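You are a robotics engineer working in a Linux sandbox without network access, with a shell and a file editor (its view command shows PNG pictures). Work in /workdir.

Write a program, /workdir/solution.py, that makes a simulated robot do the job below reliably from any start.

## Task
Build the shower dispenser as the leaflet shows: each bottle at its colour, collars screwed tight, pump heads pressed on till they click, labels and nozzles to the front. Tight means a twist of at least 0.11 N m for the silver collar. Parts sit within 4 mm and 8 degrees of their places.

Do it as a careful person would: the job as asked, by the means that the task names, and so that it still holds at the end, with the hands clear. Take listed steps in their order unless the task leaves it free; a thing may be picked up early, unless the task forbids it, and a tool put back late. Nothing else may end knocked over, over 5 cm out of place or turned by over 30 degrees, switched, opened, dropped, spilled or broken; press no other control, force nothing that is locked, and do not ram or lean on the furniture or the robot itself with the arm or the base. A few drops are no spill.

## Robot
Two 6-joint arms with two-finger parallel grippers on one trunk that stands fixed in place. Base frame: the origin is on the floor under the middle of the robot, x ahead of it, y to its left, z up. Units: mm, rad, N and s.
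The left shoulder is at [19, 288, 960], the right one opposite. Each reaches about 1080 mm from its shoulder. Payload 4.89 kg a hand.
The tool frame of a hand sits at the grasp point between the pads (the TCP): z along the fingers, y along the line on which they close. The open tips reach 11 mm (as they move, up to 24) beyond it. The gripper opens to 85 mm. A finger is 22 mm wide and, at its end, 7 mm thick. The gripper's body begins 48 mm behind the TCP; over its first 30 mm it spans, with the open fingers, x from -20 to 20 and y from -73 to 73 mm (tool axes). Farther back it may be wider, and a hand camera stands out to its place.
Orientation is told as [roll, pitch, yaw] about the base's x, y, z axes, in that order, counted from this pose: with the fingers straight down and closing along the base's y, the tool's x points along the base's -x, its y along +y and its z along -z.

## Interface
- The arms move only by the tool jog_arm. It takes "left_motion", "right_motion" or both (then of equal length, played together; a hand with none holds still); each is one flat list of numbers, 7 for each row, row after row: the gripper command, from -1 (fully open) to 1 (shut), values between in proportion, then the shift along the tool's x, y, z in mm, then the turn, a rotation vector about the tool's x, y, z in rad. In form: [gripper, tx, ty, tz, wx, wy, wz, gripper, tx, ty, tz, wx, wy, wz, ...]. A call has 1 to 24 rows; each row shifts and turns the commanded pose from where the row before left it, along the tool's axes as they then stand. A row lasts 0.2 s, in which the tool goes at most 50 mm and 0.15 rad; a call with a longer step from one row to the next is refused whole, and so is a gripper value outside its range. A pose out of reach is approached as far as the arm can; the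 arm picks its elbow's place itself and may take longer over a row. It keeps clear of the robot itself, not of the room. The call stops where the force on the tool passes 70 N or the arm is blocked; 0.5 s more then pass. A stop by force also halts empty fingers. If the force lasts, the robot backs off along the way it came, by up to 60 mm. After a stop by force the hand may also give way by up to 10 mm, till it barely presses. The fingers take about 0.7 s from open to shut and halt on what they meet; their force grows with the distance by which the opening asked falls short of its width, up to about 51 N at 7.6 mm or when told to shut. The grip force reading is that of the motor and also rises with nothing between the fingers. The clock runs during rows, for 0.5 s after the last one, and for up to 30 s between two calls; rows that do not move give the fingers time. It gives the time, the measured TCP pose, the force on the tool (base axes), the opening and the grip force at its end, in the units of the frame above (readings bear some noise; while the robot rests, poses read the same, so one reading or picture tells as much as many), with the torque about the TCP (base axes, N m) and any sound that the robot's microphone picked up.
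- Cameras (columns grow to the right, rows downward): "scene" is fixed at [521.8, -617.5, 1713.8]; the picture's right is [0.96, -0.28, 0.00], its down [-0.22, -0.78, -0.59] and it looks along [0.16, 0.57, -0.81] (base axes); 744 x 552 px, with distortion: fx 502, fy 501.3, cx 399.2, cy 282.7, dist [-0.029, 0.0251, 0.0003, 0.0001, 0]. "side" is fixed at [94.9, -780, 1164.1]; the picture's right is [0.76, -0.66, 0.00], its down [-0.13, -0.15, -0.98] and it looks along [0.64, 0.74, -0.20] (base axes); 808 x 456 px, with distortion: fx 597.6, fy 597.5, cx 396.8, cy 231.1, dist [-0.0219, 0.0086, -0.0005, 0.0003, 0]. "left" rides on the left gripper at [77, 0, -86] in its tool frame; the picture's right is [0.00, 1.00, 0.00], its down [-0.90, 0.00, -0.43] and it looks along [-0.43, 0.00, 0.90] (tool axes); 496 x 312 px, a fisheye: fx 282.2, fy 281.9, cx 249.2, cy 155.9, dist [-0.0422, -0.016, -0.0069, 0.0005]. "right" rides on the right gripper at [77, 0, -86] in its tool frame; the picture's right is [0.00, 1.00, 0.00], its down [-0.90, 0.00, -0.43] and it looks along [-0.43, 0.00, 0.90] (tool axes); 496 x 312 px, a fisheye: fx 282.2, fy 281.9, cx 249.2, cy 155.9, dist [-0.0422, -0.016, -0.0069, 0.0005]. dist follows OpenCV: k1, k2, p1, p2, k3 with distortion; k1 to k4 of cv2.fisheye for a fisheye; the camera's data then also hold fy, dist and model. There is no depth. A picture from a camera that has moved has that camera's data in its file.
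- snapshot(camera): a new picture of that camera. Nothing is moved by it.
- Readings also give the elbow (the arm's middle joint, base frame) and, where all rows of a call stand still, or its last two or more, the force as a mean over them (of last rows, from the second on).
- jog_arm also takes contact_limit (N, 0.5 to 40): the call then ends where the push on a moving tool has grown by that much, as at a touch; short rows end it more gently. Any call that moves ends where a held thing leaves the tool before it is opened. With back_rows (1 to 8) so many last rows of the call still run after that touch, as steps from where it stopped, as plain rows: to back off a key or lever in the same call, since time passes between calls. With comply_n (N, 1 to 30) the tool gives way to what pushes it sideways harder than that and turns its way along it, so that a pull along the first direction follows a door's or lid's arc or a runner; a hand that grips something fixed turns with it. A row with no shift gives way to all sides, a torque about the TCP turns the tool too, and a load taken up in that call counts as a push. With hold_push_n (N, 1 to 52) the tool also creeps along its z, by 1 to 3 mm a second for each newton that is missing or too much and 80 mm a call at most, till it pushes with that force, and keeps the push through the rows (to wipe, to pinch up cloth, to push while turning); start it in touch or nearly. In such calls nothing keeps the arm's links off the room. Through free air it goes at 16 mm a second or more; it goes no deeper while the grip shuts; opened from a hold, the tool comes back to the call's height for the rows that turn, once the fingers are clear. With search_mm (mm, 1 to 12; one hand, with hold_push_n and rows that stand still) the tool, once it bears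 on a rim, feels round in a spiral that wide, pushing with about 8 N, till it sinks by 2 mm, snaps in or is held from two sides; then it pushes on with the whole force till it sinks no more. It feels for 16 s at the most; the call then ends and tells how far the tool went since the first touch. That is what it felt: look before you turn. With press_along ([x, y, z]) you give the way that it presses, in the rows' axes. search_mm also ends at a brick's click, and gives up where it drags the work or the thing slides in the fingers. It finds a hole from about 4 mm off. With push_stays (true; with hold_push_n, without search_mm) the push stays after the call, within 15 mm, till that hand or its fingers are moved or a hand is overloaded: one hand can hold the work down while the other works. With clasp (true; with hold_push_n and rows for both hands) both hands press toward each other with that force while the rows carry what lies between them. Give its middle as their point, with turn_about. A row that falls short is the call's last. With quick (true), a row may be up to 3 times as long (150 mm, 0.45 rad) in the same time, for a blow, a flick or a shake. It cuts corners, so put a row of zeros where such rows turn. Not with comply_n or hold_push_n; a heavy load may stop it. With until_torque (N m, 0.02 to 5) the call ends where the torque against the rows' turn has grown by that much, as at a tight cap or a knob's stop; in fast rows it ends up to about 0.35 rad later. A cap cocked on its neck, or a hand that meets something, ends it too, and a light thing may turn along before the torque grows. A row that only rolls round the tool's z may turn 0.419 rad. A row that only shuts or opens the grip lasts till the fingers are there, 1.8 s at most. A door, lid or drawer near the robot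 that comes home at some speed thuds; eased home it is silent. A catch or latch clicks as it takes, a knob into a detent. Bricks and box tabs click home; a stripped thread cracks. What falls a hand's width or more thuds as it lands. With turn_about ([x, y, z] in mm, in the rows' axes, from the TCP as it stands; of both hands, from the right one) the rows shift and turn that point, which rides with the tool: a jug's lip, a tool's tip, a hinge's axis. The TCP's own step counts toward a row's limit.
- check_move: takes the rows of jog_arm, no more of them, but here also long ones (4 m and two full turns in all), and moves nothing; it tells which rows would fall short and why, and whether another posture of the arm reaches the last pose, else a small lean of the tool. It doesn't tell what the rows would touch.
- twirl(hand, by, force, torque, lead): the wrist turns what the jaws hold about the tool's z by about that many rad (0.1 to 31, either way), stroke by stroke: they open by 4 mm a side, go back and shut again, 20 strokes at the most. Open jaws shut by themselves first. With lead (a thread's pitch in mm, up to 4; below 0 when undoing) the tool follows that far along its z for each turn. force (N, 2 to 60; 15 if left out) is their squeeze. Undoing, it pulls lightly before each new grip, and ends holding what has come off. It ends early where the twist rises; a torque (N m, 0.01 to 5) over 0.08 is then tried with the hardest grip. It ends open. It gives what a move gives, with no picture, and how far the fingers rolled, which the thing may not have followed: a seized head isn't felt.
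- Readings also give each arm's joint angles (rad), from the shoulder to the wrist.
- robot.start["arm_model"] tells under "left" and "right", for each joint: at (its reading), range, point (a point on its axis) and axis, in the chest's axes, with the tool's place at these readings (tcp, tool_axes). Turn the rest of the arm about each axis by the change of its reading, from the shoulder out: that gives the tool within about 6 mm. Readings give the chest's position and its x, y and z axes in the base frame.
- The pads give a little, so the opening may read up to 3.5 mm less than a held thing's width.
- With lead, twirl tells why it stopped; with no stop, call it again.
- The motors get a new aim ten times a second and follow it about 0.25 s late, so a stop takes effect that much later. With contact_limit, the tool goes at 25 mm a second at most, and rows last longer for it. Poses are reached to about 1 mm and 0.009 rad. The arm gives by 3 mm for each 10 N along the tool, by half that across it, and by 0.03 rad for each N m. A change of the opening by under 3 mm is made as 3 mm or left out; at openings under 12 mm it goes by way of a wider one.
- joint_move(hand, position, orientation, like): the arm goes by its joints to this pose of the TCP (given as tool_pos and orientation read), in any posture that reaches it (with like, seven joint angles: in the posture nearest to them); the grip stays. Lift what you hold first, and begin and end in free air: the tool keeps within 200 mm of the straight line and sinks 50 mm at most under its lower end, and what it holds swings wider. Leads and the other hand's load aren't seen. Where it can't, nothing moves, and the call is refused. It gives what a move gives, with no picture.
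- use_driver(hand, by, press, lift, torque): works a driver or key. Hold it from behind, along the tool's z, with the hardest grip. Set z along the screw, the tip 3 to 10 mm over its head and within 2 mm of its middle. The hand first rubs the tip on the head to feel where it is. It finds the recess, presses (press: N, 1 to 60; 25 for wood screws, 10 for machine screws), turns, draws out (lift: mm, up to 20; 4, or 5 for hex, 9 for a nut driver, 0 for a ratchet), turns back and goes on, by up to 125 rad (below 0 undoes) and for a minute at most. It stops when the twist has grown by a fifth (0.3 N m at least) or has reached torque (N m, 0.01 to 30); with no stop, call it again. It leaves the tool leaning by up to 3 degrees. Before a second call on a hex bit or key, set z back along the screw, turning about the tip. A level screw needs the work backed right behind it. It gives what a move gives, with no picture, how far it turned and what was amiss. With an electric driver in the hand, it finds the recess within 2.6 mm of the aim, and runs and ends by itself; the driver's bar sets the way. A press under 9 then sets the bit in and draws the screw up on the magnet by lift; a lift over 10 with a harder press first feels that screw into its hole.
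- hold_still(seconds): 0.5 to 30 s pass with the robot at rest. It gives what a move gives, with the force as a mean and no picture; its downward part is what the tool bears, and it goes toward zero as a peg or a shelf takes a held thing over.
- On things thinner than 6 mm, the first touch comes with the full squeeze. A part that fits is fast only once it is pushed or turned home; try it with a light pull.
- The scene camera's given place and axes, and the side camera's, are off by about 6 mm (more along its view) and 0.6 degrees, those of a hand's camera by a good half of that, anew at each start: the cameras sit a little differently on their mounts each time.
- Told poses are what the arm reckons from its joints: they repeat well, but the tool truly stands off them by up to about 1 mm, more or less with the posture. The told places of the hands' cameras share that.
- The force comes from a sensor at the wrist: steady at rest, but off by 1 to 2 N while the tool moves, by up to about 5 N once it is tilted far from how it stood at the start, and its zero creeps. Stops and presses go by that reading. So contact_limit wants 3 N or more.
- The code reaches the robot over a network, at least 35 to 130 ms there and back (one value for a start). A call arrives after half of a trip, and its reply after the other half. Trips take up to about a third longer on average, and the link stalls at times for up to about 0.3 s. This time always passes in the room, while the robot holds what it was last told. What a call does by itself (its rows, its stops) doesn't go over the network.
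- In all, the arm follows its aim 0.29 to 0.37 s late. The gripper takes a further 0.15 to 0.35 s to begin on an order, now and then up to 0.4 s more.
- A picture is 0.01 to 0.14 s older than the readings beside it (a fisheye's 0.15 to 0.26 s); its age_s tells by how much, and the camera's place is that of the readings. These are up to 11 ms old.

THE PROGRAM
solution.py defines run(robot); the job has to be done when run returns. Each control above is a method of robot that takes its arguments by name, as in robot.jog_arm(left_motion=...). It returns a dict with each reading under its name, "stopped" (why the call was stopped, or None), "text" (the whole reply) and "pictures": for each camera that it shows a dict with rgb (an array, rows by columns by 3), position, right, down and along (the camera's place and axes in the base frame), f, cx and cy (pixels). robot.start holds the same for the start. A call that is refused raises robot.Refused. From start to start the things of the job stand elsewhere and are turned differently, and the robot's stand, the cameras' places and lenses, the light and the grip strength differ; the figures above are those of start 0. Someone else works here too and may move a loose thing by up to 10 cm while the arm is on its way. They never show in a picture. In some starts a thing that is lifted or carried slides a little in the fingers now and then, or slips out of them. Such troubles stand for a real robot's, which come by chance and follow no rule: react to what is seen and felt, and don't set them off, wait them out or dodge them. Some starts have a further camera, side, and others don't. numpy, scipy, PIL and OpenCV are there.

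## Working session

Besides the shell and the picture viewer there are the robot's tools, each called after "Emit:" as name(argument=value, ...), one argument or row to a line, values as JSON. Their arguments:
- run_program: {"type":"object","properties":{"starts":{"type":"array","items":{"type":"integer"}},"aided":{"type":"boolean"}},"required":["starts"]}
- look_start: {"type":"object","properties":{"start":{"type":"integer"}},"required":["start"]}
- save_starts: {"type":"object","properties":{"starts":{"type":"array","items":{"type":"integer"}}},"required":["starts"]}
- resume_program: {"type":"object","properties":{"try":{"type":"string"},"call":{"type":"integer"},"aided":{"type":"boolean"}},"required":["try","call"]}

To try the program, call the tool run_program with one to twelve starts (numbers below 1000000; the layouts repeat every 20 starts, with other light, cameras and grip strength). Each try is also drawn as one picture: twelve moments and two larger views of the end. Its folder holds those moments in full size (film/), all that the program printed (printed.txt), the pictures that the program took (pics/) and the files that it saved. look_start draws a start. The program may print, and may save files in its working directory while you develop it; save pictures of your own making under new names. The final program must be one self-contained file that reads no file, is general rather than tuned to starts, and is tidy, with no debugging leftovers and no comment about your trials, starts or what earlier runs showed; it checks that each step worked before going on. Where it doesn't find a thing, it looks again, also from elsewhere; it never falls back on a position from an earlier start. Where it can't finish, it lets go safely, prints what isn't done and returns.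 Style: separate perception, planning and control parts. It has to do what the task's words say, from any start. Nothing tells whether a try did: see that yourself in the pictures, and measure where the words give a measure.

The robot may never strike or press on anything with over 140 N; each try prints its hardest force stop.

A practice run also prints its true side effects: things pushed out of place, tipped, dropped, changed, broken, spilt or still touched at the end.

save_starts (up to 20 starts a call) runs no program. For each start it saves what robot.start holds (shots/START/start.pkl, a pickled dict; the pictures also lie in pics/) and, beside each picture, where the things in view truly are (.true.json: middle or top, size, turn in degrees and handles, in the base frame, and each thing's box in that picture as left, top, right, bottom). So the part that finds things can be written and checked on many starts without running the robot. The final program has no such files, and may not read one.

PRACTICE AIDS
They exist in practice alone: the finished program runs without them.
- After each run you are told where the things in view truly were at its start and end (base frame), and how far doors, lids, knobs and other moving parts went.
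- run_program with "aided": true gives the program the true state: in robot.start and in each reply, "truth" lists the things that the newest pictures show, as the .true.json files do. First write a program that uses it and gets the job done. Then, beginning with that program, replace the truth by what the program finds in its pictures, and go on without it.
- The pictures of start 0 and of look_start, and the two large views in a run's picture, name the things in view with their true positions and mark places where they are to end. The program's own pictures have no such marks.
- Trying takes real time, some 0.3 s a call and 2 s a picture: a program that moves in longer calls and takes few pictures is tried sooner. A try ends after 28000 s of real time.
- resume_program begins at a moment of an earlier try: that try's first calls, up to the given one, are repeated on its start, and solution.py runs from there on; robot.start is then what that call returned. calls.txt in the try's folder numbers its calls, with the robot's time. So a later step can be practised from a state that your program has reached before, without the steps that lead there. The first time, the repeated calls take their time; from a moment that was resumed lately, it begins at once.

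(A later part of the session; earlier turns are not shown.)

```bash
cd /workdir && cat src/3_planning.py
```

```text
# ======================================================================================
# Perception: what is believed to be where
# ======================================================================================

class Part:
    """A thing and its believed pose, which rides with its carrier: a board, the caddy or a hand."""

    def __init__(self, kind, local, carrier=None, marks=None):
        self.kind, self.local, self.carrier, self.marks = kind, local, carrier, marks or kind.marks

    @property
    def pose(self):
        return self.carrier.pose @ self.local if self.carrier else self.local

    def put(self, pose, carrier=None):
        self.local, self.carrier = inverse(carrier.pose) @ pose if carrier else pose, carrier

    @property
    def middle(self):
        return middle(self.kind, self.pose)


class Scene:
    """The counter and the parts on it."""
    FOUND = 0.6  # the support that a fit needs

    def __init__(self):
        self.counter, self.caddy = None, None
        self.boards, self.parts = [], []
        self.misses = []  # tool poses at which a grasp came to nothing

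    def loose(self, kind):
        """The parts of a kind that are neither held nor built in."""
        return [part for part in self.parts if part.kind is kind and (part.carrier is None or part.carrier in self.boards)]

    def standing(self, but=None):
        """All that has a body and is not in a hand."""
        return [part for part in self.boards + self.parts
                if part is not but and part.kind.solids and (part.carrier is None or isinstance(part.carrier, Part))]

    def blockers(self, pose, but=None):
        """What may hide a thing at this pose."""
        return [(part.kind.solids, part.pose) for part in self.standing(but) if apart(part.pose, pose) < 130]

    def obstacles(self, but=None):
        return np.vstack([skin(part.kind, part.pose) for part in self.standing(but)] + [np.zeros((1, 3))])

    def surface(self, points):
        """The height of the board or the counter under each point."""
        on_board = np.any([np.all(np.abs(place(inverse(board.pose), points)[..., :2]) < (135, 85), axis=-1)
                           for board in self.boards], axis=0)
        return self.counter + BOARD_HEIGHT * on_board

    def passing_height(self, start, goal, radius):
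        """The top of all that stands within radius of the straight way between two points."""
        points, way = self.obstacles(), (goal - start)[:2]
        share = np.clip((points[:, :2] - start[:2]) @ way / (way @ way + 1e-9), 0, 1)
        near = np.linalg.norm(points[:, :2] - start[:2] - share[:, None] * way, axis=1) < radius
        return points[near, 2].max(initial=self.counter + BOARD_HEIGHT)

    def taken_up(self, kind, pose):
        """Tells whether a known part already fills the room that this one would need."""
        points = skin(kind, pose)
        return any(np.mean(gap_to(part.kind.solids, part.pose, points) < 0) > 0.15
                   or gap_to(kind.solids, pose, part.middle[None]).min() < 3
                   for part in self.standing() if part not in self.boards)

    def refit(self, views, part, marks=None, free=SLIDES_AND_TURNS, reach=4.0):
        return fit_marks(views, marks or part.marks, part.pose, free, reach, self.blockers(part.pose, part))

    def sight_upright(self, views, kind, centre, count, half=(140, 190)):
        """Adds the parts of a kind, up to count, that the views show standing on a board near centre."""
        free = freedoms([10 * EX, 10 * EY, 8 * EZ], [0.3 * EZ]) if kind is PLATE else SLIDES_AND_TURNS
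        rest, fits, added = upright(0, 0, self.counter + BOARD_HEIGHT), [], []
        for pose in rough_places(views, kind.marks, rest, kind.period, centre, half, count + 2):
            pose = at_height(pose, self.surface(pose[:3, 3]) + RAIL_HEIGHT / 2 * (kind is PLATE))
            fits.append(fit_marks(views, kind.marks, pose, free, 6.0, self.blockers(pose)))
        for fit in sorted(fits, key=lambda fit: -fit.support):
            if fit.support > self.FOUND and fit.edges > 60 and len(added) < count and not self.taken_up(kind, fit.pose):
                added.append(Part(kind, fit.pose))
                self.parts.append(added[-1])
        return added

    def sight_stray(self, views, kind, centre, half, count):
        """The likeliest unknown parts of a kind near centre, however they lie; they are not added."""
        found = []
        for look in [Look(0 * EX, kind.period, kind.marks)] * bool(kind.marks) + list(kind.strays):
            for pose in self._rough_strays(views, kind, look, centre, half, count + 2):
                fit = self._fit_stray(views, kind, look, pose)
                if fit.support > self.FOUND and fit.edges > 90 and not self.taken_up(kind, fit.pose):
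                    found.append((fit.support - 0.1 * (tilt(fit.pose) > 1) * (kind is COLLAR),
                                  Part(kind, fit.pose, marks=look.marks)))
        parts = []
        for _, part in sorted(found, key=lambda entry: -entry[0]):
            if all(np.linalg.norm(part.middle - other.middle) > 25 for other in parts):
                parts.append(part)
        return parts[:count]

    def _rough_strays(self, views, kind, look, centre, half, count):
        rest, poses = frame(turn=look.turn), []
        rest = shifted(rest, -middle(kind, rest))
        for level in (self.counter, self.counter + BOARD_HEIGHT):
            for pose in rough_places(views, look.marks, resting(kind, rest, level), look.period, centre, half, count,
                                     self.counter if kind is COLLAR else None):
                pose = resting(kind, pose, self.surface(middle(kind, pose)))
                if all(apart(pose, other) > 6 for other in poses):
                    poses.append(pose)
        return poses

    def _fit_stray(self, views, kind, look, pose):
        """Fits all of a part's pose; what then stands about upright is fitted as standing so."""
        blockers = self.blockers(pose)
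        free = freedoms([10 * EX, 10 * EY, 3 * EZ], [0.3 * EZ, 0.06 * EX, 0.06 * EY], middle(kind, np.eye(4)))
        for reach in (8.0, 3.0):
            fit = fit_marks(views, look.marks, pose, free, reach, blockers)
            pose = fit.pose
        if tilt(pose) < 0.17 and kind is not PLATE:
            pose = at_height(levelled(pose), self.surface(pose[:3, 3]))
            return max(fit, fit_marks(views, look.marks, pose, blockers=blockers),
                       key=lambda fit: fit.support + 0.12 * (tilt(fit.pose) < 1e-6))
        return fit


# ======================================================================================
# Planning: reach and ways
# ======================================================================================

class Reach:
    """What an arm can get to, with its elbow up."""
    ARM, AHEAD, ASIDE, TOOL, ROLL = 817.0, 100.0, 134.0, 242.0, 3.05

    def __init__(self, start, side):
        shoulder = start["arm_model"][side]["point"][0]
        self.base = np.array(start["chest position"]) + np.array(shoulder) @ np.array(start["chest axes"])
        self.outward = np.sign(shoulder[1])

    def swing(self, tool):
        """The heading of the arm's plane."""
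        wrist = place(tool, -self.TOOL * EZ) - self.base
        return np.arctan2(wrist[1], wrist[0]) + np.arcsin(self.outward * self.ASIDE / max(np.hypot(*wrist[:2]), 150))

    def _wrist(self, tool):
        """Where the forearm ends, and the direction in which the wrist goes on from there."""
        across = place(upright(0, 0, 0, self.swing(tool)), EY)
        ahead = unit(np.cross(tool[:3, 2], across))
        return place(tool, -self.TOOL * EZ) + self.outward * self.ASIDE * across - self.AHEAD * ahead, ahead

    def spare(self, tool):
        """By how much the arm is longer than it needs to be."""
        return self.ARM - np.linalg.norm(self._wrist(tool)[0] - self.base)

    def lowest_joint(self, tool):
        return min(self._wrist(tool)[0][2], place(tool, -self.TOOL * EZ)[2])

    def roll(self, tool):
        """How far the last joint stands from its middle, anticlockwise as seen from behind the hand."""
        ahead = self._wrist(tool)[1]
        return np.arctan2(-ahead @ tool[:3, 1], -ahead @ tool[:3, 0])

    def covers(self, tool):
        return self.spare(tool) > 3 and abs(self.roll(tool)) < self.ROLL - 0.1

    def pulled_in(self, tool):
        """The pose, drawn toward the shoulder as far as it must be to be reached with ease."""
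        inward = unit((self.base - tool[:3, 3]) * (1, 1, 0))
        return next((pose for pose in (shifted(tool, d * inward) for d in range(0, 400, 3)) if self.spare(pose) > 8), tool)


def straight_way(start, goal, reach, step, turn=0.14):
    """Evenly spaced tool poses up to goal, turning the way that the wrist allows."""
    ends = []
    for pose in (start, goal):
        yaw, *leans = Rotation.from_matrix((pose @ FINGERS_DOWN)[:3, :3]).as_euler("ZXY")
        middle_yaw = yaw - reach.roll(pose)
        ends.append(np.r_[pose[:3, 3], wrap(middle_yaw) + reach.roll(pose), leans])
    change = ends[1] - ends[0]
    count = int(max(np.linalg.norm(change[:3]) / step, np.linalg.norm(change[3:]) / turn)) + 1
    return [frame(at[:3], Rotation.from_euler("ZXY", at[3:]).as_rotvec()) @ FINGERS_DOWN
            for at in np.linspace(*ends, count + 1)[1:-1]] + [goal]


def viewpoint(point, height, yaw, back=40.0, pitch=0.0):
    """A tool pose whose camera looks on a point from the side opposite to the heading yaw."""
    return tool_pose((point[0] - back * np.cos(yaw), point[1] - back * np.sin(yaw), height), yaw, pitch)


def plan_work_place(scene, bottle_reach, pump_reach):
    """A pose for the caddy between the boards, facing the robot, where both arms can do their share."""
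    first, second = (board.pose[:3, 3] for board in scene.boards)
    between, play = (first + second) / 2, max(np.linalg.norm(first - second) / 2 - 250, 0)

    def merit(pose):
        spares = [reach.spare(pose @ tool_pose((end, 0, height)))
                  for reach, height in ((bottle_reach, 215), (pump_reach, 245)) for end in (-PITCH, PITCH)]
        return min(*spares, 25) - 0.1 * np.linalg.norm(pose[:2, 3] - between[:2] + (20, 0))

    return max((upright(between[0] - ahead, between[1] + aside, scene.counter, -np.pi / 2)
                for ahead in range(20, 75, 5) for aside in np.linspace(-play, play, 9)), key=merit)


# ======================================================================================
# Planning: grasps
# ======================================================================================

# pose: the part's, turned as suits its symmetry. grip: the tool in the part's frame.
# stopover: where the part is to be set down first, if it can't go to its seat in this grip.
Grasp = namedtuple("Grasp", "pose grip width opening cost stopover", defaults=[None])


class GraspPlanner:
    """Plans how an arm takes one part and brings it to its seat."""
    HOVER, STEEPEST_LEAN = 55.0, 0.97
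    CRAMPED = 30.0  # the cost above which a stopover is the better way

    def __init__(self, scene, reach, part, seat):
        self.scene, self.reach, self.part, self.kind, self.seat = scene, reach, part, part.kind, seat
        self.obstacles = scene.obstacles(part)
        self.board = max(scene.boards, key=lambda board: reach.outward * board.pose[1, 3])

    def plan(self):
        direct = self.direct()
        if direct and direct.cost < self.CRAMPED or not self.kind.pinch or self.part.carrier:
            return direct
        return self.by_pinch() or direct

    @classmethod
    def hover(cls, part, tool):
        """The pose behind a grasp from which the hand takes its last look."""
        return backed(tool, (skin(part.kind, part.pose)[:, 2].max() + cls.HOVER - tool[2, 3]) / np.cos(lean(tool)))

    def clearance(self, tool, opening):
        """The gap between the hand at this pose and all but the part."""
        near = self.obstacles[np.linalg.norm(self.obstacles - tool[:3, 3], axis=1) < 300]
        return gap_to(finger_solids(int(round(opening))) + PALM, tool, near).min(initial=99)

    def floor_gap(self, tool, opening):
        """The height of the fingers over what lies under them."""
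        points = place(tool, np.vstack([solid.points for solid in finger_solids(int(round(opening)))]))
        return np.min(points[:, 2] - self.scene.surface(points))

    def allowed(self, tool):
        """Tells whether the arm gets there with its wrist over the counter and in front of what stands at its back."""
        wrist = place(tool, -self.reach.TOOL * EZ)
        return (self.reach.covers(tool) and self.reach.lowest_joint(tool) > self.scene.counter + 85
                and wrist[0] < max(self.board.pose[0, 3] + 60, tool[0, 3] + 25))

    def pick_cost(self, tool, width):
        """The cost of going in at this pose, and the opening to do it with."""
        if not self.allowed(tool):
            return np.inf, None
        missed = sum(apart(tool, miss) < 12 and np.linalg.norm(turn_between(tool, miss)) < 0.3 for miss in self.scene.misses)
        options = []
        for gap in (9.0, 4.5):
            opening = min(width + 2 * gap, FULLY_OPEN)
            if self.clearance(self.hover(self.part, tool), opening) > 3:
                tightness = max(6 - self.clearance(tool, opening), 0)
                options.append((3 * tightness + 15 * (tightness > 6) + 2 * (gap < 9) + 20 * missed, opening))
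        return min(options, default=(np.inf, None))

    def direct(self):
        """The best grasp from above, for a part that stands as it is to stand at its seat."""
        kind, part, grasps = self.kind, self.part, []
        if tilt(part.pose) > (0.5 if kind is PLATE else 0.02):
            return None
        spins = np.arange(12) * np.pi / 6 - heading(part.pose) if kind.period == 0 else [0, np.pi] if kind is PLATE else [0]
        for spin, (turn, cost) in product(spins, kind.grips):
            pose, grip = part.pose @ upright(0, 0, 0, spin), tool_pose((0, 0, kind.hold + tip_reach(kind.width)), turn)
            grip = backed(grip, max(1 - self.floor_gap(pose @ grip, kind.width), 0))
            tools = pose @ grip, self.seat @ grip
            if self.reach.covers(tools[1]):
                pick_cost, opening = self.pick_cost(tools[0], kind.width)
                backward = sum(4 * max(abs(heading(tool)) - 1.7, 0) + 0.2 * abs(heading(tool)) for tool in tools)
                turning = 0.5 * abs(heading(tools[0]) - heading(tools[1]))
                grasps.append(Grasp(pose, grip, kind.width, opening, cost + pick_cost + backward + turning))
        return min((grasp for grasp in grasps if grasp.cost < np.inf), key=lambda grasp: grasp.cost, default=None)

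    def by_pinch(self):
        """The best grasp that brings a fallen or hemmed-in part nearer to standing upright and free."""
        for cost, tool, opening, pitch, target in sorted(self.pinches(), key=lambda pinch: pinch[0])[:12]:
            grip = inverse(self.part.pose) @ tool
            if self.kind is PUMP and target == 0:
                grasp = self.into_neck(grip, pitch, opening)
            else:
                stopover = self.stopover(grip, pitch, opening)
                grasp = None if stopover is None else Grasp(self.part.pose, grip, self.kind.pinch.width, opening, 0, stopover)
            if grasp:
                return grasp._replace(cost=self.CRAMPED + cost)
        return None

    def closing_headings(self):
        """Tool headings at which the pads meet two opposite sides of the part."""
        across, along, axis = self.part.pose[:3, :3].T
        if self.kind.period == 0:
            lying = abs(axis[2]) < 0.95
            return np.arctan2(axis[1], axis[0]) + (np.arange(2) * np.pi if lying else np.arange(12) * np.pi / 6)
        lines = [along] if self.kind is HEAD else [line for line in (across, along) if abs(line[2]) < 0.4]
        return [np.arctan2(line[1], line[0]) + turn for line in lines for turn in (-np.pi / 2, np.pi / 2)]

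    def pinches(self):
        """Ways to take the part with a leaning tool and tip it: (cost, tool, opening, pitch after, tilt after)."""
        kind, pose, width = self.kind, self.part.pose, self.kind.pinch.width
        point, points = place(pose, kind.pinch.point), skin(kind, pose)
        for yaw, pitch in product(self.closing_headings(), (0, -0.35, 0.35, -0.6, 0.6, -0.8, 0.8)):
            tools = [(depth, tool_pose(point, yaw, pitch) @ frame((aside, 0, depth - tip_reach(width))))
                     for depth in (3.5, 6, 9) for aside in (0, -4, 4, -7, 7)]
            tools = [(depth, tool) for depth, tool in tools if self.floor_gap(tool, width) > 0.8
                     and gap_to(finger_solids(int(width + 4)) + PALM, tool, points).min() > 0.5]
            leaning = np.arctan2(pose[:2, 2] @ (np.cos(yaw), np.sin(yaw)), pose[2, 2])
            for target in (0, -np.pi / 2, np.pi / 2, np.pi):
                after = pitch + wrap(leaning - target)
                if tools and abs(after) < self.STEEPEST_LEAN:
                    cost, tool = min(((self.hold_cost(tool, after, target) - 0.6 * depth, tool) for depth, tool in tools),
                                     key=lambda option: option[0])
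                    pick_cost, opening = self.pick_cost(tool, width)
                    if pick_cost < np.inf:
                        yield cost + pick_cost + 30 * abs(target) + 4 * (pitch ** 2 + after ** 2), tool, opening, after, target

    def hold_cost(self, tool, pitch, target):
        """Tells against a hold that leaves the fingers lower than the part once it is tipped."""
        if self.kind is PUMP and target == 0:
            return 0.0
        tipped = tool_pose((0, 0, 0), 0, pitch)
        tips = place(tipped, finger_solids(int(self.kind.pinch.width))[0].points)[:, 2].min()
        return 2 * max(skin(self.kind, tipped @ inverse(tool) @ self.part.pose)[:, 2].min() + 1 - tips, 0)

    def into_neck(self, grip, pitch, opening):
        """Turns a pump's frame about its axis so that the leaning hand has room at the seat."""
        def cost(spin):
            tool = self.seat @ upright(0, 0, 0, spin) @ grip
            fits = self.allowed(tool) and self.reach.covers(shifted(tool, 105 * EZ))
            return -min(self.clearance(backed(tool, 4), opening), 4) + tool[:3, 2] @ -EX if fits else np.inf

        spin = upright(0, 0, 0, min(np.arange(24) * np.pi / 12, key=cost))
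        if pitch > 0 or cost(heading(spin)) > 0:
            return None
        return Grasp(self.part.pose @ inverse(spin), spin @ grip, self.kind.pinch.width, opening, 0)

    def stopover(self, grip, pitch, opening):
        """The part's pose at the freest place on the arm's board, with its top toward the robot if it lies."""
        options = []
        for x, y in product(range(-100, 101, 20), range(-50, 51, 20)):
            spot = place(self.board.pose, (x, y, BOARD_HEIGHT))
            room = np.linalg.norm(self.obstacles[:, :2] - spot[:2], axis=1).min()
            options.append((0.1 * np.hypot(x, y) - min(room, 50), spot))
        best, lowest = None, np.inf
        for (cost, spot), yaw in product(sorted(options, key=lambda option: option[0])[:12], np.arange(-8, 8) * np.pi / 8):
            pose = tool_pose((0, 0, 0), yaw, pitch) @ inverse(grip)
            pose = resting(self.kind, shifted(pose, spot - middle(self.kind, pose)), spot[2])
            tool, points = pose @ grip, skin(self.kind, pose)
            cost += 15 * pose[0, 2] - 10 * tool[0, 2] + 2 * abs(self.reach.roll(tool))
            if cost < lowest and self.allowed(tool) and self.scene.surface(points).min() > self.scene.counter:
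                room = min(self.clearance(tool, opening), gap_to(self.kind.solids, pose, self.obstacles).min())
                if room > 3 and cost + max(12 - room, 0) < lowest:
                    best, lowest = pose, cost + max(12 - room, 0)
        return best
```

```bash
cd /workdir && cat src/4_control.py
```

```text
# ======================================================================================
# Control: one arm
# ======================================================================================

class Upset(Trouble):
    """A step has to be begun anew."""


class Lost(Upset):
    """The part in work is not where it was believed to be."""


class Arm:
    """Moves one arm and keeps its latest readings."""
    ROWS_PER_CALL, ROLL_RANGE = 24, 2.8

    def __init__(self, robot, side):
        self.robot, self.side = robot, side
        self.command, self.held, self.held_width = -1.0, None, 0.0
        self._read(robot.start)
        self.reach = Reach(robot.start, side)
        self.camera = Camera(robot.start["pictures"][side], self.pose)

    def _read(self, reply):
        roll_pitch_yaw = Rotation.from_euler("xyz", reply[self.side + "_orientation"])
        self.pose = frame(reply[self.side + "_tool_pos"], roll_pitch_yaw.as_rotvec()) @ FINGERS_DOWN
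        self.opening = reply[self.side + "_grip_width"]
        self.force, self.moment = (np.array(reply[self.side + name]) for name in ("_wrist_force", "_moment"))
        self.stopped, self.heard = reply["stopped"], str(reply.get("heard") or "")

    def play(self, steps, **options):
        """Runs steps of a shift and a turn in the tool's axes; tells whether they were stopped."""
        for first in range(0, len(steps), self.ROWS_PER_CALL):
            rows = [float(value) for step in steps[first:first + self.ROWS_PER_CALL] for value in (self.command, *step)]
            self._read(self.robot.jog_arm(**{self.side + "_motion": rows}, **options))
            self._check_hold()
            if self.stopped:
                return True
        return False

    def _check_hold(self):
        if self.held and (self.opening < self.held_width - 7 or "left the tool" in str(self.stopped)):
            part, self.held = self.held, None
            part.put(part.pose)
            raise Lost(f"the {part.kind.name} slipped out of the fingers")

    def _steps(self, poses):
        return [np.r_[(inverse(a) @ b)[:3, 3], turn_between(a, b)] for a, b in zip([self.pose] + poses, poses)]

    def move(self, *goals, step=40.0):
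        """Goes through free air in straight lines, with a pause at each goal."""
        poses = []
        for start, goal in zip((self.pose,) + goals, goals):
            poses += straight_way(start, goal, self.reach, step) + [goal] * 2
        if self.play(self._steps(poses + poses[-1:])):
            raise Trouble(f"the {self.side} arm was stopped on its way: {self.stopped}")

    def travel(self, goal, height, step=40.0):
        """Goes to goal, crossing at the given height at least."""
        corners = [at_height(pose, height) for pose in (self.pose, goal) if pose[2, 3] < height - 1]
        self.move(*corners, goal, step=step)

    def approach(self, goal, beyond=0.0):
        """Goes slowly to goal and on downward by beyond; tells whether it met something."""
        way = goal[:3, 3] - self.pose[:3, 3]
        near, end = shifted(goal, -unit(way) * min(np.linalg.norm(way), 9)), shifted(goal, -beyond * EZ)
        poses = straight_way(self.pose, near, self.reach, 5.0) + straight_way(near, end, self.reach, 3.0)
        return self.play(self._steps(poses + [end] * 2), contact_limit=6.0)

    def back_off(self, distance):
        self.move(backed(self.pose, distance), step=25.0)

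    def feel_in(self, width=5.0):
        """Feels round for the seat under the held part, and pushes the part into it."""
        self.play([np.zeros(6)] * 3, hold_push_n=8.0, search_mm=width, press_along=[float(v) for v in -self.pose[2, :3]])

    @property
    def roll_left(self):
        """How far the hand can still turn clockwise."""
        return self.reach.roll(self.pose) + self.ROLL_RANGE

    def roll(self, angle, rate=0.4, lead=0.0, **options):
        """Turns the hand clockwise, as seen from behind, going forward by lead for each turn."""
        count = int(abs(angle) / rate) + 1
        step = np.array([0, 0, lead / (2 * np.pi), 0, 0, 1]) * angle / count
        return self.play([step] * count + [np.zeros(6)] * 2, **options)

    def set_opening(self, opening):
        command = float(np.clip(1 - 2 * opening / FULLY_OPEN, -1, 1))
        if command != self.command:
            self.command = command
            self.play([np.zeros(6)])

    def release(self):
        """Lets go of the held part, which then counts as lying where it is."""
        part, self.held = self.held, None
        part.put(part.pose)
        self.set_opening(self.opening + 14)

    def look(self):
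        picture = self.robot.snapshot(camera=self.side)["pictures"][self.side]
        held = self.held and (self.held.kind.solids, self.held.pose)
        return View(self.camera, picture["rgb"], self.pose, self.opening, held)


# ======================================================================================
# Control: finding, taking and placing parts
# ======================================================================================

class Handling:
    """What either hand does with any part."""
    FREE_HEIGHT, LOOK_HEIGHT = 190.0, 230.0  # of the TCP over the counter
    STILL_THERE = 0.42  # the support that a fit at a known place needs

    def __init__(self, scene):
        self.scene = scene

    def go(self, arm, goal):
        """Travels over all that stands on the counter, or with a load over all that is in its way."""
        if arm.held:
            height = self.carrying_height(arm, goal)
            goal = at_height(goal, max(goal[2, 3], height))
        else:
            height = self.scene.counter + self.FREE_HEIGHT
        arm.travel(arm.reach.pulled_in(goal), height)

    def carrying_height(self, arm, goal):
        load = np.vstack([skin(arm.held.kind, arm.held.local), [(-12, 0, 24), (12, 0, 24)]])
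        points = np.vstack([load @ tool[:3, :3].T for tool in (arm.pose, goal)])
        radius = np.linalg.norm(points[:, :2], axis=1).max() + 15 + 100 * (max(lean(arm.pose), lean(goal)) > 0.2)
        return self.scene.passing_height(arm.pose[:3, 3], goal[:3, 3], radius) + 8 - points[:, 2].min()

    # ---- Looking ----

    def look_from(self, arm, poses):
        views = []
        for pose in poses:
            self.go(arm, pose)
            views.append(arm.look())
        return views

    def look_round(self, arm, point, yaws=(0.0, 0.9, -0.9), height=LOOK_HEIGHT):
        """Pictures of a place from several sides."""
        if not arm.held:
            arm.set_opening(FULLY_OPEN)
        return self.look_from(arm, [viewpoint(point, self.scene.counter + height, yaw, height / 6) for yaw in yaws])

    def find(self, arm, kind, near):
        """Looks for one more loose part of a kind: near a point, then round there and all over the work."""
        scene = self.scene
        ring = [near + offset for offset in ((-70, 0, 0), (0, 170, 0), (0, -170, 0))]
        for centre in [near] + ring + [part.pose[:3, 3] for part in scene.boards + [scene.caddy]]:
            if arm.reach.spare(viewpoint(centre, scene.counter + self.LOOK_HEIGHT, 0)) > -100:
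                for candidate in scene.sight_stray(self.look_round(arm, centre), kind, centre, (130, 170), 2):
                    part = self.examine(arm, kind, candidate.middle)
                    if part:
                        return part
        return None

    def examine(self, arm, kind, point):
        """Looks closely for a part of a kind at a point; adds it to the scene if it is there."""
        scene = self.scene
        top = max(scene.passing_height(point, point, 100), scene.counter + (110 if kind.width > 35 else 60))
        views = self.look_round(arm, point, (1.2, 0.0, -1.2), top + 45 - scene.counter)
        for part in scene.sight_stray(views, kind, point, (20, 20), 1):
            scene.parts.append(part)
            if kind in BOTTLES.values() and tilt(part.pose) < 0.02:
                self.find_label(arm, part, views)
            return part
        return None

    def find_label(self, arm, bottle, views):
        """Turns the bottle's frame so that its label is its front, looking from more sides as needed."""
        for yaw in (1.9, -1.9, 1.3, -1.3, None):
            faced = face_label(views, bottle.kind, bottle.pose, self.scene.blockers(bottle.pose, bottle))
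            if faced is not None:
                bottle.put(faced)
                return
            if yaw is not None:
                views = views + self.look_round(arm, bottle.pose[:3, 3], [yaw])

    def confirm(self, view, part):
        """Corrects the pose of a part that is still about where it was; tells whether it is."""
        fit = self.scene.refit([view], part)
        if fit.support > self.STILL_THERE:
            part.put(fit.pose, part.carrier)
        return fit.support > self.STILL_THERE

    def find_again(self, arm, part):
        """Finds the caddy or a board, with all that is on it, after it may have been moved."""
        for offset in ((0, 0, 0), (-80, 0, 0), (0, 90, 0), (0, -90, 0)):
            centre, before, fits = part.pose[:3, 3] + offset, part.pose, []
            views = self.look_round(arm, centre)
            for pose in rough_places(views, part.marks, upright(0, 0, self.scene.counter), np.pi, centre, (130, 130), 3):
                part.put(pose @ upright(0, 0, 0, np.pi * (abs(wrap(heading(pose) - heading(before))) > np.pi / 2)))
                fits.append(self.scene.refit(views, part, reach=6.0))
            best = max(fits, key=lambda fit: fit.support)
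            part.put(best.pose if best.support > Scene.FOUND else before)
            if best.support > Scene.FOUND:
                return views
        raise Trouble(f"the {part.kind.name} was not found again")

    # ---- Taking and placing ----

    def take(self, arm, part, grasp):
        """Takes a part as planned, after a close look at it."""
        part.put(grasp.pose, part.carrier)
        arm.set_opening(grasp.opening)
        self.go(arm, GraspPlanner.hover(part, part.pose @ grasp.grip))
        if not self.confirm(arm.look(), part.carrier or part):
            raise Lost(f"the {part.kind.name} is not where it was")
        tool = part.pose @ grasp.grip
        hover = GraspPlanner.hover(part, tool)
        arm.move(backed(hover, -15))
        blocked = arm.approach(tool) and arm.pose[2, 3] > tool[2, 3] + 2
        if not blocked and self.lies_between_fingers(arm, part):
            arm.set_opening(0)
            if -4.5 < arm.opening - grasp.width < 2:
                slip = (inverse(arm.pose) @ tool)[:3, 3] * (1, 0, 1)
                part.local, part.carrier = frame(slip) @ inverse(grasp.grip), arm
                arm.held, arm.held_width = part, arm.opening
                return
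            arm.set_opening(grasp.opening)
        self.scene.misses.append(tool)
        arm.move(hover)
        raise Lost(f"the {part.kind.name} could not be taken")

    def lies_between_fingers(self, arm, part):
        seen = part.carrier or part
        fit = self.scene.refit([arm.look()], seen)
        return fit.edges < 30 or fit.support > 0.3 and apart(fit.pose, seen.pose) < 4.5

    def check_grip(self, arm, view, doubted):
        """Corrects the held part's pose where the picture shows that it has slid."""
        part, (across, closing, along) = arm.held, arm.pose[:3, :3].T
        pinch = place(inverse(part.pose), place(arm.pose, 16 * EZ))
        free = freedoms([2 * across, 3 * along], [0.08 * closing] + [0.4 * along] * (part.kind is HEAD), pinch)
        marks = {COLLAR.name: COLLAR.top, PUMP.name: PUMP.strays[0].marks}.get(part.kind.name, part.kind.marks)
        fit = fit_marks([view.unladen()], marks, part.pose, free, reach=6.0)
        slid = apart(fit.pose, part.pose)
        if doubted and fit.support > 0.5 and slid > 1.5 or fit.support > 0.65 and slid > 3 and part.kind is not PUMP:
            part.put(fit.pose, arm)
        elif fit.support > 0.6 and part.kind is HEAD:
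            part.put(part.pose @ upright(0, 0, 0, wrap(heading(fit.pose) - heading(part.pose))), arm)
        return fit

    @staticmethod
    def holding_at(arm, pose):
        """The tool pose that brings the held part to a pose."""
        return pose @ inverse(arm.held.local)

    def lower_into(self, arm, pose, slack):
        """Lowers the held part till it rests; tells whether that was at the pose, within slack."""
        tool = self.holding_at(arm, pose)
        arm.move(at_height(tool, arm.pose[2, 3]))
        touched = arm.approach(tool, beyond=8.0)
        if touched and slack < arm.pose[2, 3] - tool[2, 3] < 32:
            arm.feel_in()
        return touched and arm.pose[2, 3] - tool[2, 3] < slack

    @staticmethod
    def let_go(arm):
        """Releases the held part and draws the fingers back till they are clear of it."""
        part = arm.held
        arm.release()
        arm.back_off(35 - place(inverse(arm.pose), skin(part.kind, part.pose))[:, 2].min())

    def set_down(self, arm, pose):
        """Sets the held part down on a free place."""
        tool = self.holding_at(arm, pose)
        self.go(arm, shifted(tool, 20 * EZ))
        if arm.pose[2, 3] > tool[2, 3] + 40 and arm.held.kind is not PUMP:
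            arm.move(shifted(tool, 30 * EZ), step=25.0)
        arm.approach(tool, beyond=8.0)
        arm.back_off(1.5)
        self.let_go(arm)
```

```bash
cd /workdir && cat src/5_job.py
```

```text
# ======================================================================================
# The job, in the leaflet's order
# ======================================================================================

class Job(Handling):
    """Builds the dispenser: one arm sets in the bottles and the plate, the other the rest."""
    ATTEMPTS = 9
    SEATED, TIGHT = 0.11, 0.185  # N m: at which a collar is felt to seat, and to which it is tightened
    HARDEST_PRESS = 58.0

    def __init__(self, robot):
        super().__init__(Scene())
        self.arms = [Arm(robot, side) for side in ("left", "right")]
        self.bottle_arm = self.pump_arm = self.bottle_board = self.pump_board = self.taken_from = None
        self.survey_views, self.colours, self.stacks = [], [], {pocket: [] for pocket in range(3)}

    def steps(self):
        return [("surveying the counter", self.survey), ("setting out the caddy", self.set_out_caddy),
                ("the bottles", self.fit_bottles), ("the lock plate", self.fit_plate), ("the pumps", self.fit_pumps),
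                ("the collars", self.fit_collars), ("the pump heads", self.fit_heads)]

    @staticmethod
    def park(arm):
        arm.travel(tool_pose((480, arm.reach.base[1], 1150)), min(arm.pose[2, 3] + 160, 1060))

    def finish(self):
        """Sets down what is still held and takes both hands away."""
        for arm in self.arms:
            if arm.held:
                self.set_down(arm, self.taken_from)
            self.park(arm)

    # ---- Survey ----

    def survey(self):
        """Finds the boards, calibrates the hand cameras and shares the work out between the arms."""
        scene = self.scene
        views = {arm: self.survey_side(arm) for arm in self.arms}
        between = np.mean([board.pose[:3, 3] for board in scene.boards], axis=0)
        scene.counter = between[2]
        scene.counter = np.mean([self.calibrate_camera(arm, views[arm], between) for arm in self.arms])
        for arm, board in zip(self.arms, scene.boards):
            board.put(at_height(board.pose, scene.counter))
            board.put(scene.refit(views[arm], board, reach=9.0).pose)
        bottles = [sum(len(scene.sight_upright(views[arm], kind, board.pose[:3, 3], 1)) for kind in BOTTLES.values())
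                   for arm, board in zip(self.arms, scene.boards)]
        order = 1 if bottles[0] >= bottles[1] else -1
        (self.bottle_arm, self.pump_arm), (self.bottle_board, self.pump_board) = self.arms[::order], scene.boards[::order]
        self.bottle_board.kind, self.pump_board.kind = BOTTLE_BOARD, PUMP_BOARD
        scene.parts += [Part(PUMP, upright(x, HOLDER_ROW, PUMP_IN_HOLDER), self.pump_board) for x in BOARD_COLUMNS]
        scene.caddy = Part(CADDY, upright(*between[:2], scene.counter))
        self.survey_views = sum(views.values(), [])

    def survey_side(self, arm):
        views, side = [], arm.reach.outward
        for x, y in ((560, 330), (560, 170), (680, 300), (440, 300), (560, 520)):
            arm.travel(arm.reach.pulled_in(tool_pose((x, side * y, 1130))), 1100)
            views.append(arm.look())
            board = None if len(views) < 2 else find_board(views, (650, side * 330), (220, 260), range(760, 940, 25))
            if board is not None:
                self.scene.boards.append(Part(BOARD, board))
                self.park(arm)
                return views
        raise Trouble(f"no board was found on the {arm.side}")

    def calibrate_camera(self, arm, views, between):
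        """Adds pictures of the bare counter from several sides to views; gives the counter's height."""
        for offset in ((-20, 0, 0), (-60, 0, 0)):
            spot = arm.reach.pulled_in(tool_pose(between + offset + 215 * EZ))[:3, 3]
            views += self.look_from(arm, [viewpoint(spot, between[2] + height, yaw, back, pitch) for height, yaw, back, pitch
                                          in ((212, 0, 0, 0), (190, 1.5, 0, 0), (190, 0, 90, 0.6), (190, -1.5, 0, 0))])
            counter = calibrate(views, spot, between[2])
            if counter is not None:
                self.park(arm)
                return counter
        raise Trouble(f"the {arm.side} camera could not be calibrated")

    # ---- The caddy ----

    def set_out_caddy(self):
        """Stands the caddy between the boards with its tags toward the robot, and reads them."""
        scene, caddy, views = self.scene, self.scene.caddy, self.survey_views
        work_place = plan_work_place(scene, self.bottle_arm.reach, self.pump_arm.reach)
        guesses = rough_places(views, CADDY.marks, upright(0, 0, scene.counter), np.pi, caddy.pose[:3, 3], (160, 200), 3)
        fit = max((fit_marks(views, CADDY.marks, guess, reach=6.0) for guess in guesses), key=lambda fit: fit.support)
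        arm = max(self.arms, key=lambda arm: arm.reach.spare(tool_pose(fit.pose[:3, 3])))
        scene.parts.append(caddy)
        if fit.support > Scene.FOUND:
            caddy.put(fit.pose)
        else:
            views = self.find_again(arm, caddy)
        for _ in range(self.ATTEMPTS):
            self.colours = self.face_tags(views)
            handy = apart(caddy.pose, work_place) < 15 and abs(wrap(heading(caddy.pose) - heading(work_place))) < 0.12
            if handy and self.colours:
                self.park(arm)
                return
            try:
                arm = self.move_caddy(arm, work_place)
                views = self.look_from(arm, [viewpoint(work_place[:3, 3], scene.counter + 170, 0, 60, 0.3)])
                if not self.confirm(views[0], caddy):
                    raise Lost("the caddy is not where it was put")
            except Upset as upset:
                print(f"Looking again: {upset}.")
                views = self.find_again(arm, caddy)
        raise Trouble("the caddy could not be set out with its tags in view")

    def face_tags(self, views):
        """Makes the caddy's front the side with the tags, or else the side that is turned away."""
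        caddy = self.scene.caddy
        for side in sorted((caddy.pose @ upright(0, 0, 0, turn) for turn in (0, np.pi)), key=lambda pose: -pose[0, 1]):
            caddy.put(side)
            colours = read_tags(views, side)
            if colours:
                return colours
        return None

    def move_caddy(self, arm, goal):
        """Carries the caddy low to the goal, where there is room to turn it; gives the arm that did."""
        caddy = self.scene.caddy
        grasp = GraspPlanner(self.scene, arm.reach, caddy, goal).plan()
        if grasp is None:
            self.park(arm)
            arm = next(other for other in self.arms if other is not arm)
            grasp = self.plan_grasp(arm, caddy, goal)
        self.taken_from = caddy.pose
        self.take(arm, caddy, grasp)
        tool = self.holding_at(arm, goal)
        height = tool[2, 3] + 35
        arm.travel(at_height(shifted(arm.pose, (tool - arm.pose)[:3, 3]), height), height, step=25.0)
        arm.move(at_height(tool, height))
        arm.approach(tool, beyond=8.0)
        self.let_go(arm)
        caddy.put(at_height(levelled(caddy.pose), self.scene.counter))
        return arm

    # ---- Building a part in ----

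    @staticmethod
    def seat(pocket, height):
        """A pose in the caddy's frame."""
        return upright((pocket - 1) * PITCH, 0, POCKET_FLOOR + height)

    def plan_grasp(self, arm, part, goal):
        grasp = GraspPlanner(self.scene, arm.reach, part, goal).plan()
        if grasp is None:
            raise Trouble(f"the {part.kind.name} or its place can't be got at")
        return grasp

    def effort(self, arm, part, seat):
        caddy = self.scene.caddy.pose
        grasp = GraspPlanner(self.scene, arm.reach, part, caddy @ seat).direct()
        return (100 if grasp is None else grasp.cost) + 0.05 * apart(part.pose, caddy)

    def build_in(self, arm, kind, seat, fit_in):
        """Takes a loose part of a kind and has fit_in bring it to its seat; starts anew after an upset."""
        scene = self.scene
        near = (self.bottle_board if arm is self.bottle_arm else self.pump_board).pose[:3, 3]
        for _ in range(self.ATTEMPTS):
            if not scene.loose(kind) and not self.find(arm, kind, near):
                raise Trouble(f"no {kind.name} was found")
            part = min(scene.loose(kind), key=lambda part: self.effort(arm, part, seat))
            grasp, self.taken_from = self.plan_grasp(arm, part, scene.caddy.pose @ seat), part.pose
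            try:
                self.take(arm, part, grasp)
                if grasp.stopover is None:
                    fit_in(arm, part)
                    return part
                print(f"Setting the {kind.name} down to take it anew.")
                self.set_down(arm, grasp.stopover)
                self.look_afresh(arm, part)
            except Upset as upset:
                print(f"Starting anew: {upset}.")
                near = part.middle
                self.recover(arm, part, isinstance(upset, Lost))
        raise Trouble(f"a {kind.name} could not be built in")

    def look_afresh(self, arm, part):
        self.scene.parts.remove(part)
        if not self.examine(arm, part.kind, part.middle):
            self.find(arm, part.kind, part.middle)

    def recover(self, arm, part, lost):
        """Frees the hand and finds out where the part now is."""
        if arm.held:
            self.set_down(arm, self.taken_from)
            if part.kind is PUMP and tilt(self.taken_from) < 0.02:
                part.put(self.taken_from, self.pump_board)
            else:
                self.look_afresh(arm, part)
        elif lost:
            board = part.carrier
            if board:
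                before = board.pose
                self.find_again(arm, board)
            if not board or apart(board.pose, before) < 3:
                self.scene.parts.remove(part)
                self.find(arm, part.kind, part.middle)

    def aim(self, arm, seat, below, peek, doubted):
        """Brings the held part near its seat and looks; gives where the seat lies on the parts below."""
        caddy = self.scene.caddy
        for _ in range(3):
            over = self.holding_at(arm, caddy.pose @ seat)
            over = at_height(over, self.carrying_height(arm, over))
            self.go(arm, shifted(over, caddy.pose[:3, :3] @ peek))
            view = arm.look()
            if self.confirm(view, caddy):
                break
            self.find_again(arm, caddy)
        self.check_grip(arm, view, doubted)
        for part in below:
            fit = self.scene.refit([view], part, part.kind.top, freedoms([1.5 * EX, 1.5 * EY]), reach=2.5)
            if fit.support > 0.5:
                part.put(fit.pose, caddy)
        centre = np.mean([part.local[:3, 3] for part in below] or [seat[:3, 3]], axis=0)
        return caddy.pose @ shifted(seat, (centre - seat[:3, 3]) * (1, 1, 0))

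    def set_on(self, arm, seat, below, peek, slack):
        """Lowers the held part on to its seat, and keeps hold of it."""
        for attempt in range(3):
            if self.lower_into(arm, self.aim(arm, seat, below, peek, attempt > 0), slack):
                return
            print(f"The {arm.held.kind.name} did not go home; aiming again.")
            arm.move(at_height(arm.pose, self.carrying_height(arm, arm.pose)), step=20.0)
            self.find_again(arm, self.scene.caddy)
        raise Upset(f"the {arm.held.kind.name} would not go home")

    def leave(self, arm, seat):
        """Lets go of a part that is now one with the caddy."""
        part = arm.held
        self.let_go(arm)
        part.local, part.carrier, part.marks = seat, self.scene.caddy, part.kind.marks

    def inspect(self, arm, part, marks=None, free=SLIDES_AND_TURNS, yaw=0.0):
        """Looks, from more sides if need be, whether a part has stayed at its seat; gives the views."""
        scene, views = self.scene, []
        for turn in (0.0, 0.8, -0.8):
            views += self.look_from(arm, [viewpoint(part.pose[:3, 3], scene.counter + 200, yaw + turn, 0)])
            if not self.confirm(views[-1], scene.caddy):
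                views = self.find_again(arm, scene.caddy)
            fit = scene.refit(views, part, marks, free)
            if fit.support > 0.4 and apart(fit.pose, part.pose) < 4.5 and abs(fit.pose[2, 3] - part.pose[2, 3]) < 6:
                part.put(fit.pose, scene.caddy)
                return views
        part.put(part.pose)
        raise Lost(f"the {part.kind.name} is not at its seat")

    # ---- Bottles and plate ----

    def fit_bottles(self):
        arm, scene, centre = self.bottle_arm, self.scene, self.bottle_board.pose[:3, 3]
        views = self.look_round(arm, place(self.bottle_board.pose, 20 * EY))
        scene.parts = [part for part in scene.parts if part.kind not in BOTTLES.values()]
        bottles = [part for kind in BOTTLES.values() for part in scene.sight_upright(views, kind, centre, 1)]
        scene.sight_upright(views, PLATE, centre, 1)
        for bottle in bottles:
            self.find_label(arm, bottle, views)
        waiting = {pocket: BOTTLES[colour] for pocket, colour in enumerate(self.colours)}
        while waiting:
            pocket = min(waiting, key=lambda pocket: min(
                [self.effort(arm, part, self.seat(pocket, 0)) for part in scene.loose(waiting[pocket])], default=0))
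            self.stacks[pocket].append(self.build_in(arm, waiting.pop(pocket), self.seat(pocket, 0),
                                                     partial(self.fit_bottle, self.seat(pocket, 0))))

    def fit_bottle(self, seat, arm, bottle):
        self.set_on(arm, seat, [], (0, 0, 0), slack=14)
        self.leave(arm, seat)
        views, front = self.inspect(arm, bottle), bottle.pose
        self.find_label(arm, bottle, views)
        if abs(wrap(heading(bottle.pose) - heading(front))) > 0.1:
            raise Upset(f"the label of the {bottle.kind.name} is not at the front")
        bottle.put(front, self.scene.caddy)

    def fit_plate(self):
        seat = self.seat(1, SHOULDER)

        def fit_in(arm, plate):
            self.set_on(arm, seat, [stack[0] for stack in self.stacks.values()], (0, -70, 10), slack=6)
            self.leave(arm, seat)
            self.inspect(arm, plate, free=freedoms([3 * EX, 3 * EY, 3 * EZ], [0.05 * EX, 0.05 * EZ]))
            plate.local = seat

        self.build_in(self.bottle_arm, PLATE, seat, fit_in)
        self.park(self.bottle_arm)

    # ---- Pumps, collars and heads ----

    def top_each_bottle(self, kind, height, fit_in):
        """Builds a part in on each bottle, the farthest first, which leaves the hand most room."""
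        for pocket in sorted(self.stacks, key=lambda pocket: -apart(self.stacks[pocket][0].pose, self.pump_board.pose)):
            seat, stack = self.seat(pocket, height), self.stacks[pocket]
            stack.append(self.build_in(self.pump_arm, kind, seat, partial(fit_in, seat, stack[-1])))

    def fit_pumps(self):
        centre = self.pump_board.pose[:3, 3]
        views = self.look_round(self.pump_arm, centre)
        self.confirm(views[0], self.pump_board)
        for kind in (COLLAR, HEAD):
            self.scene.sight_upright(views, kind, centre, 3)
        self.top_each_bottle(PUMP, NECK_TOP - PUMP_FLANGE, self.fit_pump)

    def fit_pump(self, seat, bottle, arm, pump):
        self.set_on(arm, seat, [bottle], (0, 0, 0), slack=10)
        self.leave(arm, centred_on(seat, bottle.local))
        self.inspect(arm, pump, PUMP.top, SLIDES)

    def fit_collars(self):
        self.top_each_bottle(COLLAR, COLLAR_SEAT, self.fit_collar)

    def fit_collar(self, seat, pump, arm, collar):
        self.set_on(arm, shifted(seat, THREAD_LEAD * THREAD_ANGLE / (2 * np.pi) * EZ), [pump], (0, 15, 18), slack=5)
        self.screw_tight(arm)
        self.leave(arm, centred_on(seat, pump.local))

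    def screw_tight(self, arm):
        """Screws the held collar down stroke by stroke, slowly near its seat, and tightens it."""
        turned, unloaded = 0.0, arm.moment[2]
        while turned < THREAD_ANGLE + 9:
            free_run = THREAD_ANGLE - 0.6 - turned
            fast = free_run > 0.1
            if arm.roll_left < (0.5 if fast else 1.7):
                unloaded = self.regrip(arm)
            before = arm.roll_left
            seated = arm.roll(min(before, free_run if fast else 1.2), 0.3 if fast else 0.06, THREAD_LEAD,
                              until_torque=self.SEATED)
            tight = seated and self.tighten(arm, unloaded)
            turned += before - arm.roll_left
            if tight and turned < THREAD_ANGLE - 4:
                raise Trouble("a collar jammed before it was down")
            if tight:
                return
        raise Trouble("a collar did not get tight")

    def tighten(self, arm, unloaded):
        """Turns on in small steps; tells whether the twist then grew to tight."""
        twists = [0.0]
        while arm.roll_left > 0 and len(twists) < 24:
            arm.roll(0.025)
            twists.append(arm.moment[2] - unloaded)
            if np.mean(twists[-2:]) > self.TIGHT or twists[-1] > 1.3 * self.TIGHT:
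                return True
        return False

    @staticmethod
    def regrip(arm):
        """Opens the fingers a little, winds the wrist back and takes hold again; gives the unloaded twist."""
        part, arm.held = arm.held, None
        arm.set_opening(part.kind.width + 10)
        unloaded = arm.moment[2]
        arm.roll(arm.roll_left - 2 * arm.ROLL_RANGE)
        unloaded = (unloaded + arm.moment[2]) / 2
        arm.set_opening(0)
        arm.held = part
        return unloaded

    def fit_heads(self):
        self.top_each_bottle(HEAD, HEAD_SEAT, self.fit_head)

    def fit_head(self, seat, collar, arm, head):
        self.set_on(arm, shifted(seat, HEAD_TRAVEL * EZ), [collar], (0, 15, 18), slack=7)
        clicked = self.press_home(arm)
        self.leave(arm, centred_on(seat, collar.local))
        if not clicked:
            arm.set_opening(0)
            arm.approach(at_height(arm.pose, head.pose[2, 3] + HEAD_HEIGHT + tip_reach(0)), beyond=3.0)
            clicked = self.press_home(arm)
            arm.back_off(30)
        if not clicked:
            raise Trouble("a pump head did not click home")
        self.true_up(arm, head)

    def press_home(self, arm):
        """Presses straight down, ever harder, till there is a click; then eases off."""
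        unloaded, clicked = arm.force[2], False
        for _ in range(14):
            arm.play([(0, 0, 2.5, 0, 0, 0)])
            clicked = "snap" in arm.heard or "click" in arm.heard
            if clicked or arm.force[2] - unloaded > self.HARDEST_PRESS - 8:
                break
        arm.play([(0, 0, -0.3 * max(arm.force[2] - unloaded, 0), 0, 0, 0)])
        return clicked

    def true_up(self, arm, head):
        """Looks where a seated head's nozzle points, and turns it to the front if it is off."""
        caddy = self.scene.caddy
        for _ in range(3):
            self.inspect(arm, head, yaw=heading(caddy.pose))
            if abs(heading(head.local)) < 0.07:
                return
            print("Turning a nozzle to the front.")
            tool = head.pose @ tool_pose((0, 0, HEAD.hold + tip_reach(HEAD.width)), np.pi / 2)
            arm.set_opening(HEAD.width + 14)
            self.go(arm, backed(tool, 35))
            arm.approach(tool)
            arm.set_opening(0)
            arm.roll(heading(head.local), 0.05, until_torque=0.25)
            arm.set_opening(HEAD.width + 14)
            arm.back_off(45)
            head.local = upright(*head.local[:3, 3])
        raise Trouble("a nozzle could not be turned to the front")


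def run(robot):
    job = Job(robot)
    steps = job.steps()
    try:
        while steps:
            steps[0][1]()
            steps.pop(0)
        print("The dispenser is built.")
    except (Trouble, robot.Refused) as trouble:
        print(f"Stopped: {trouble}. Not done: {', '.join(name for name, _ in steps)}.")
    try:
        job.finish()
    except (Trouble, robot.Refused) as trouble:
        print(f"The hands could not be taken clear: {trouble}.")
```

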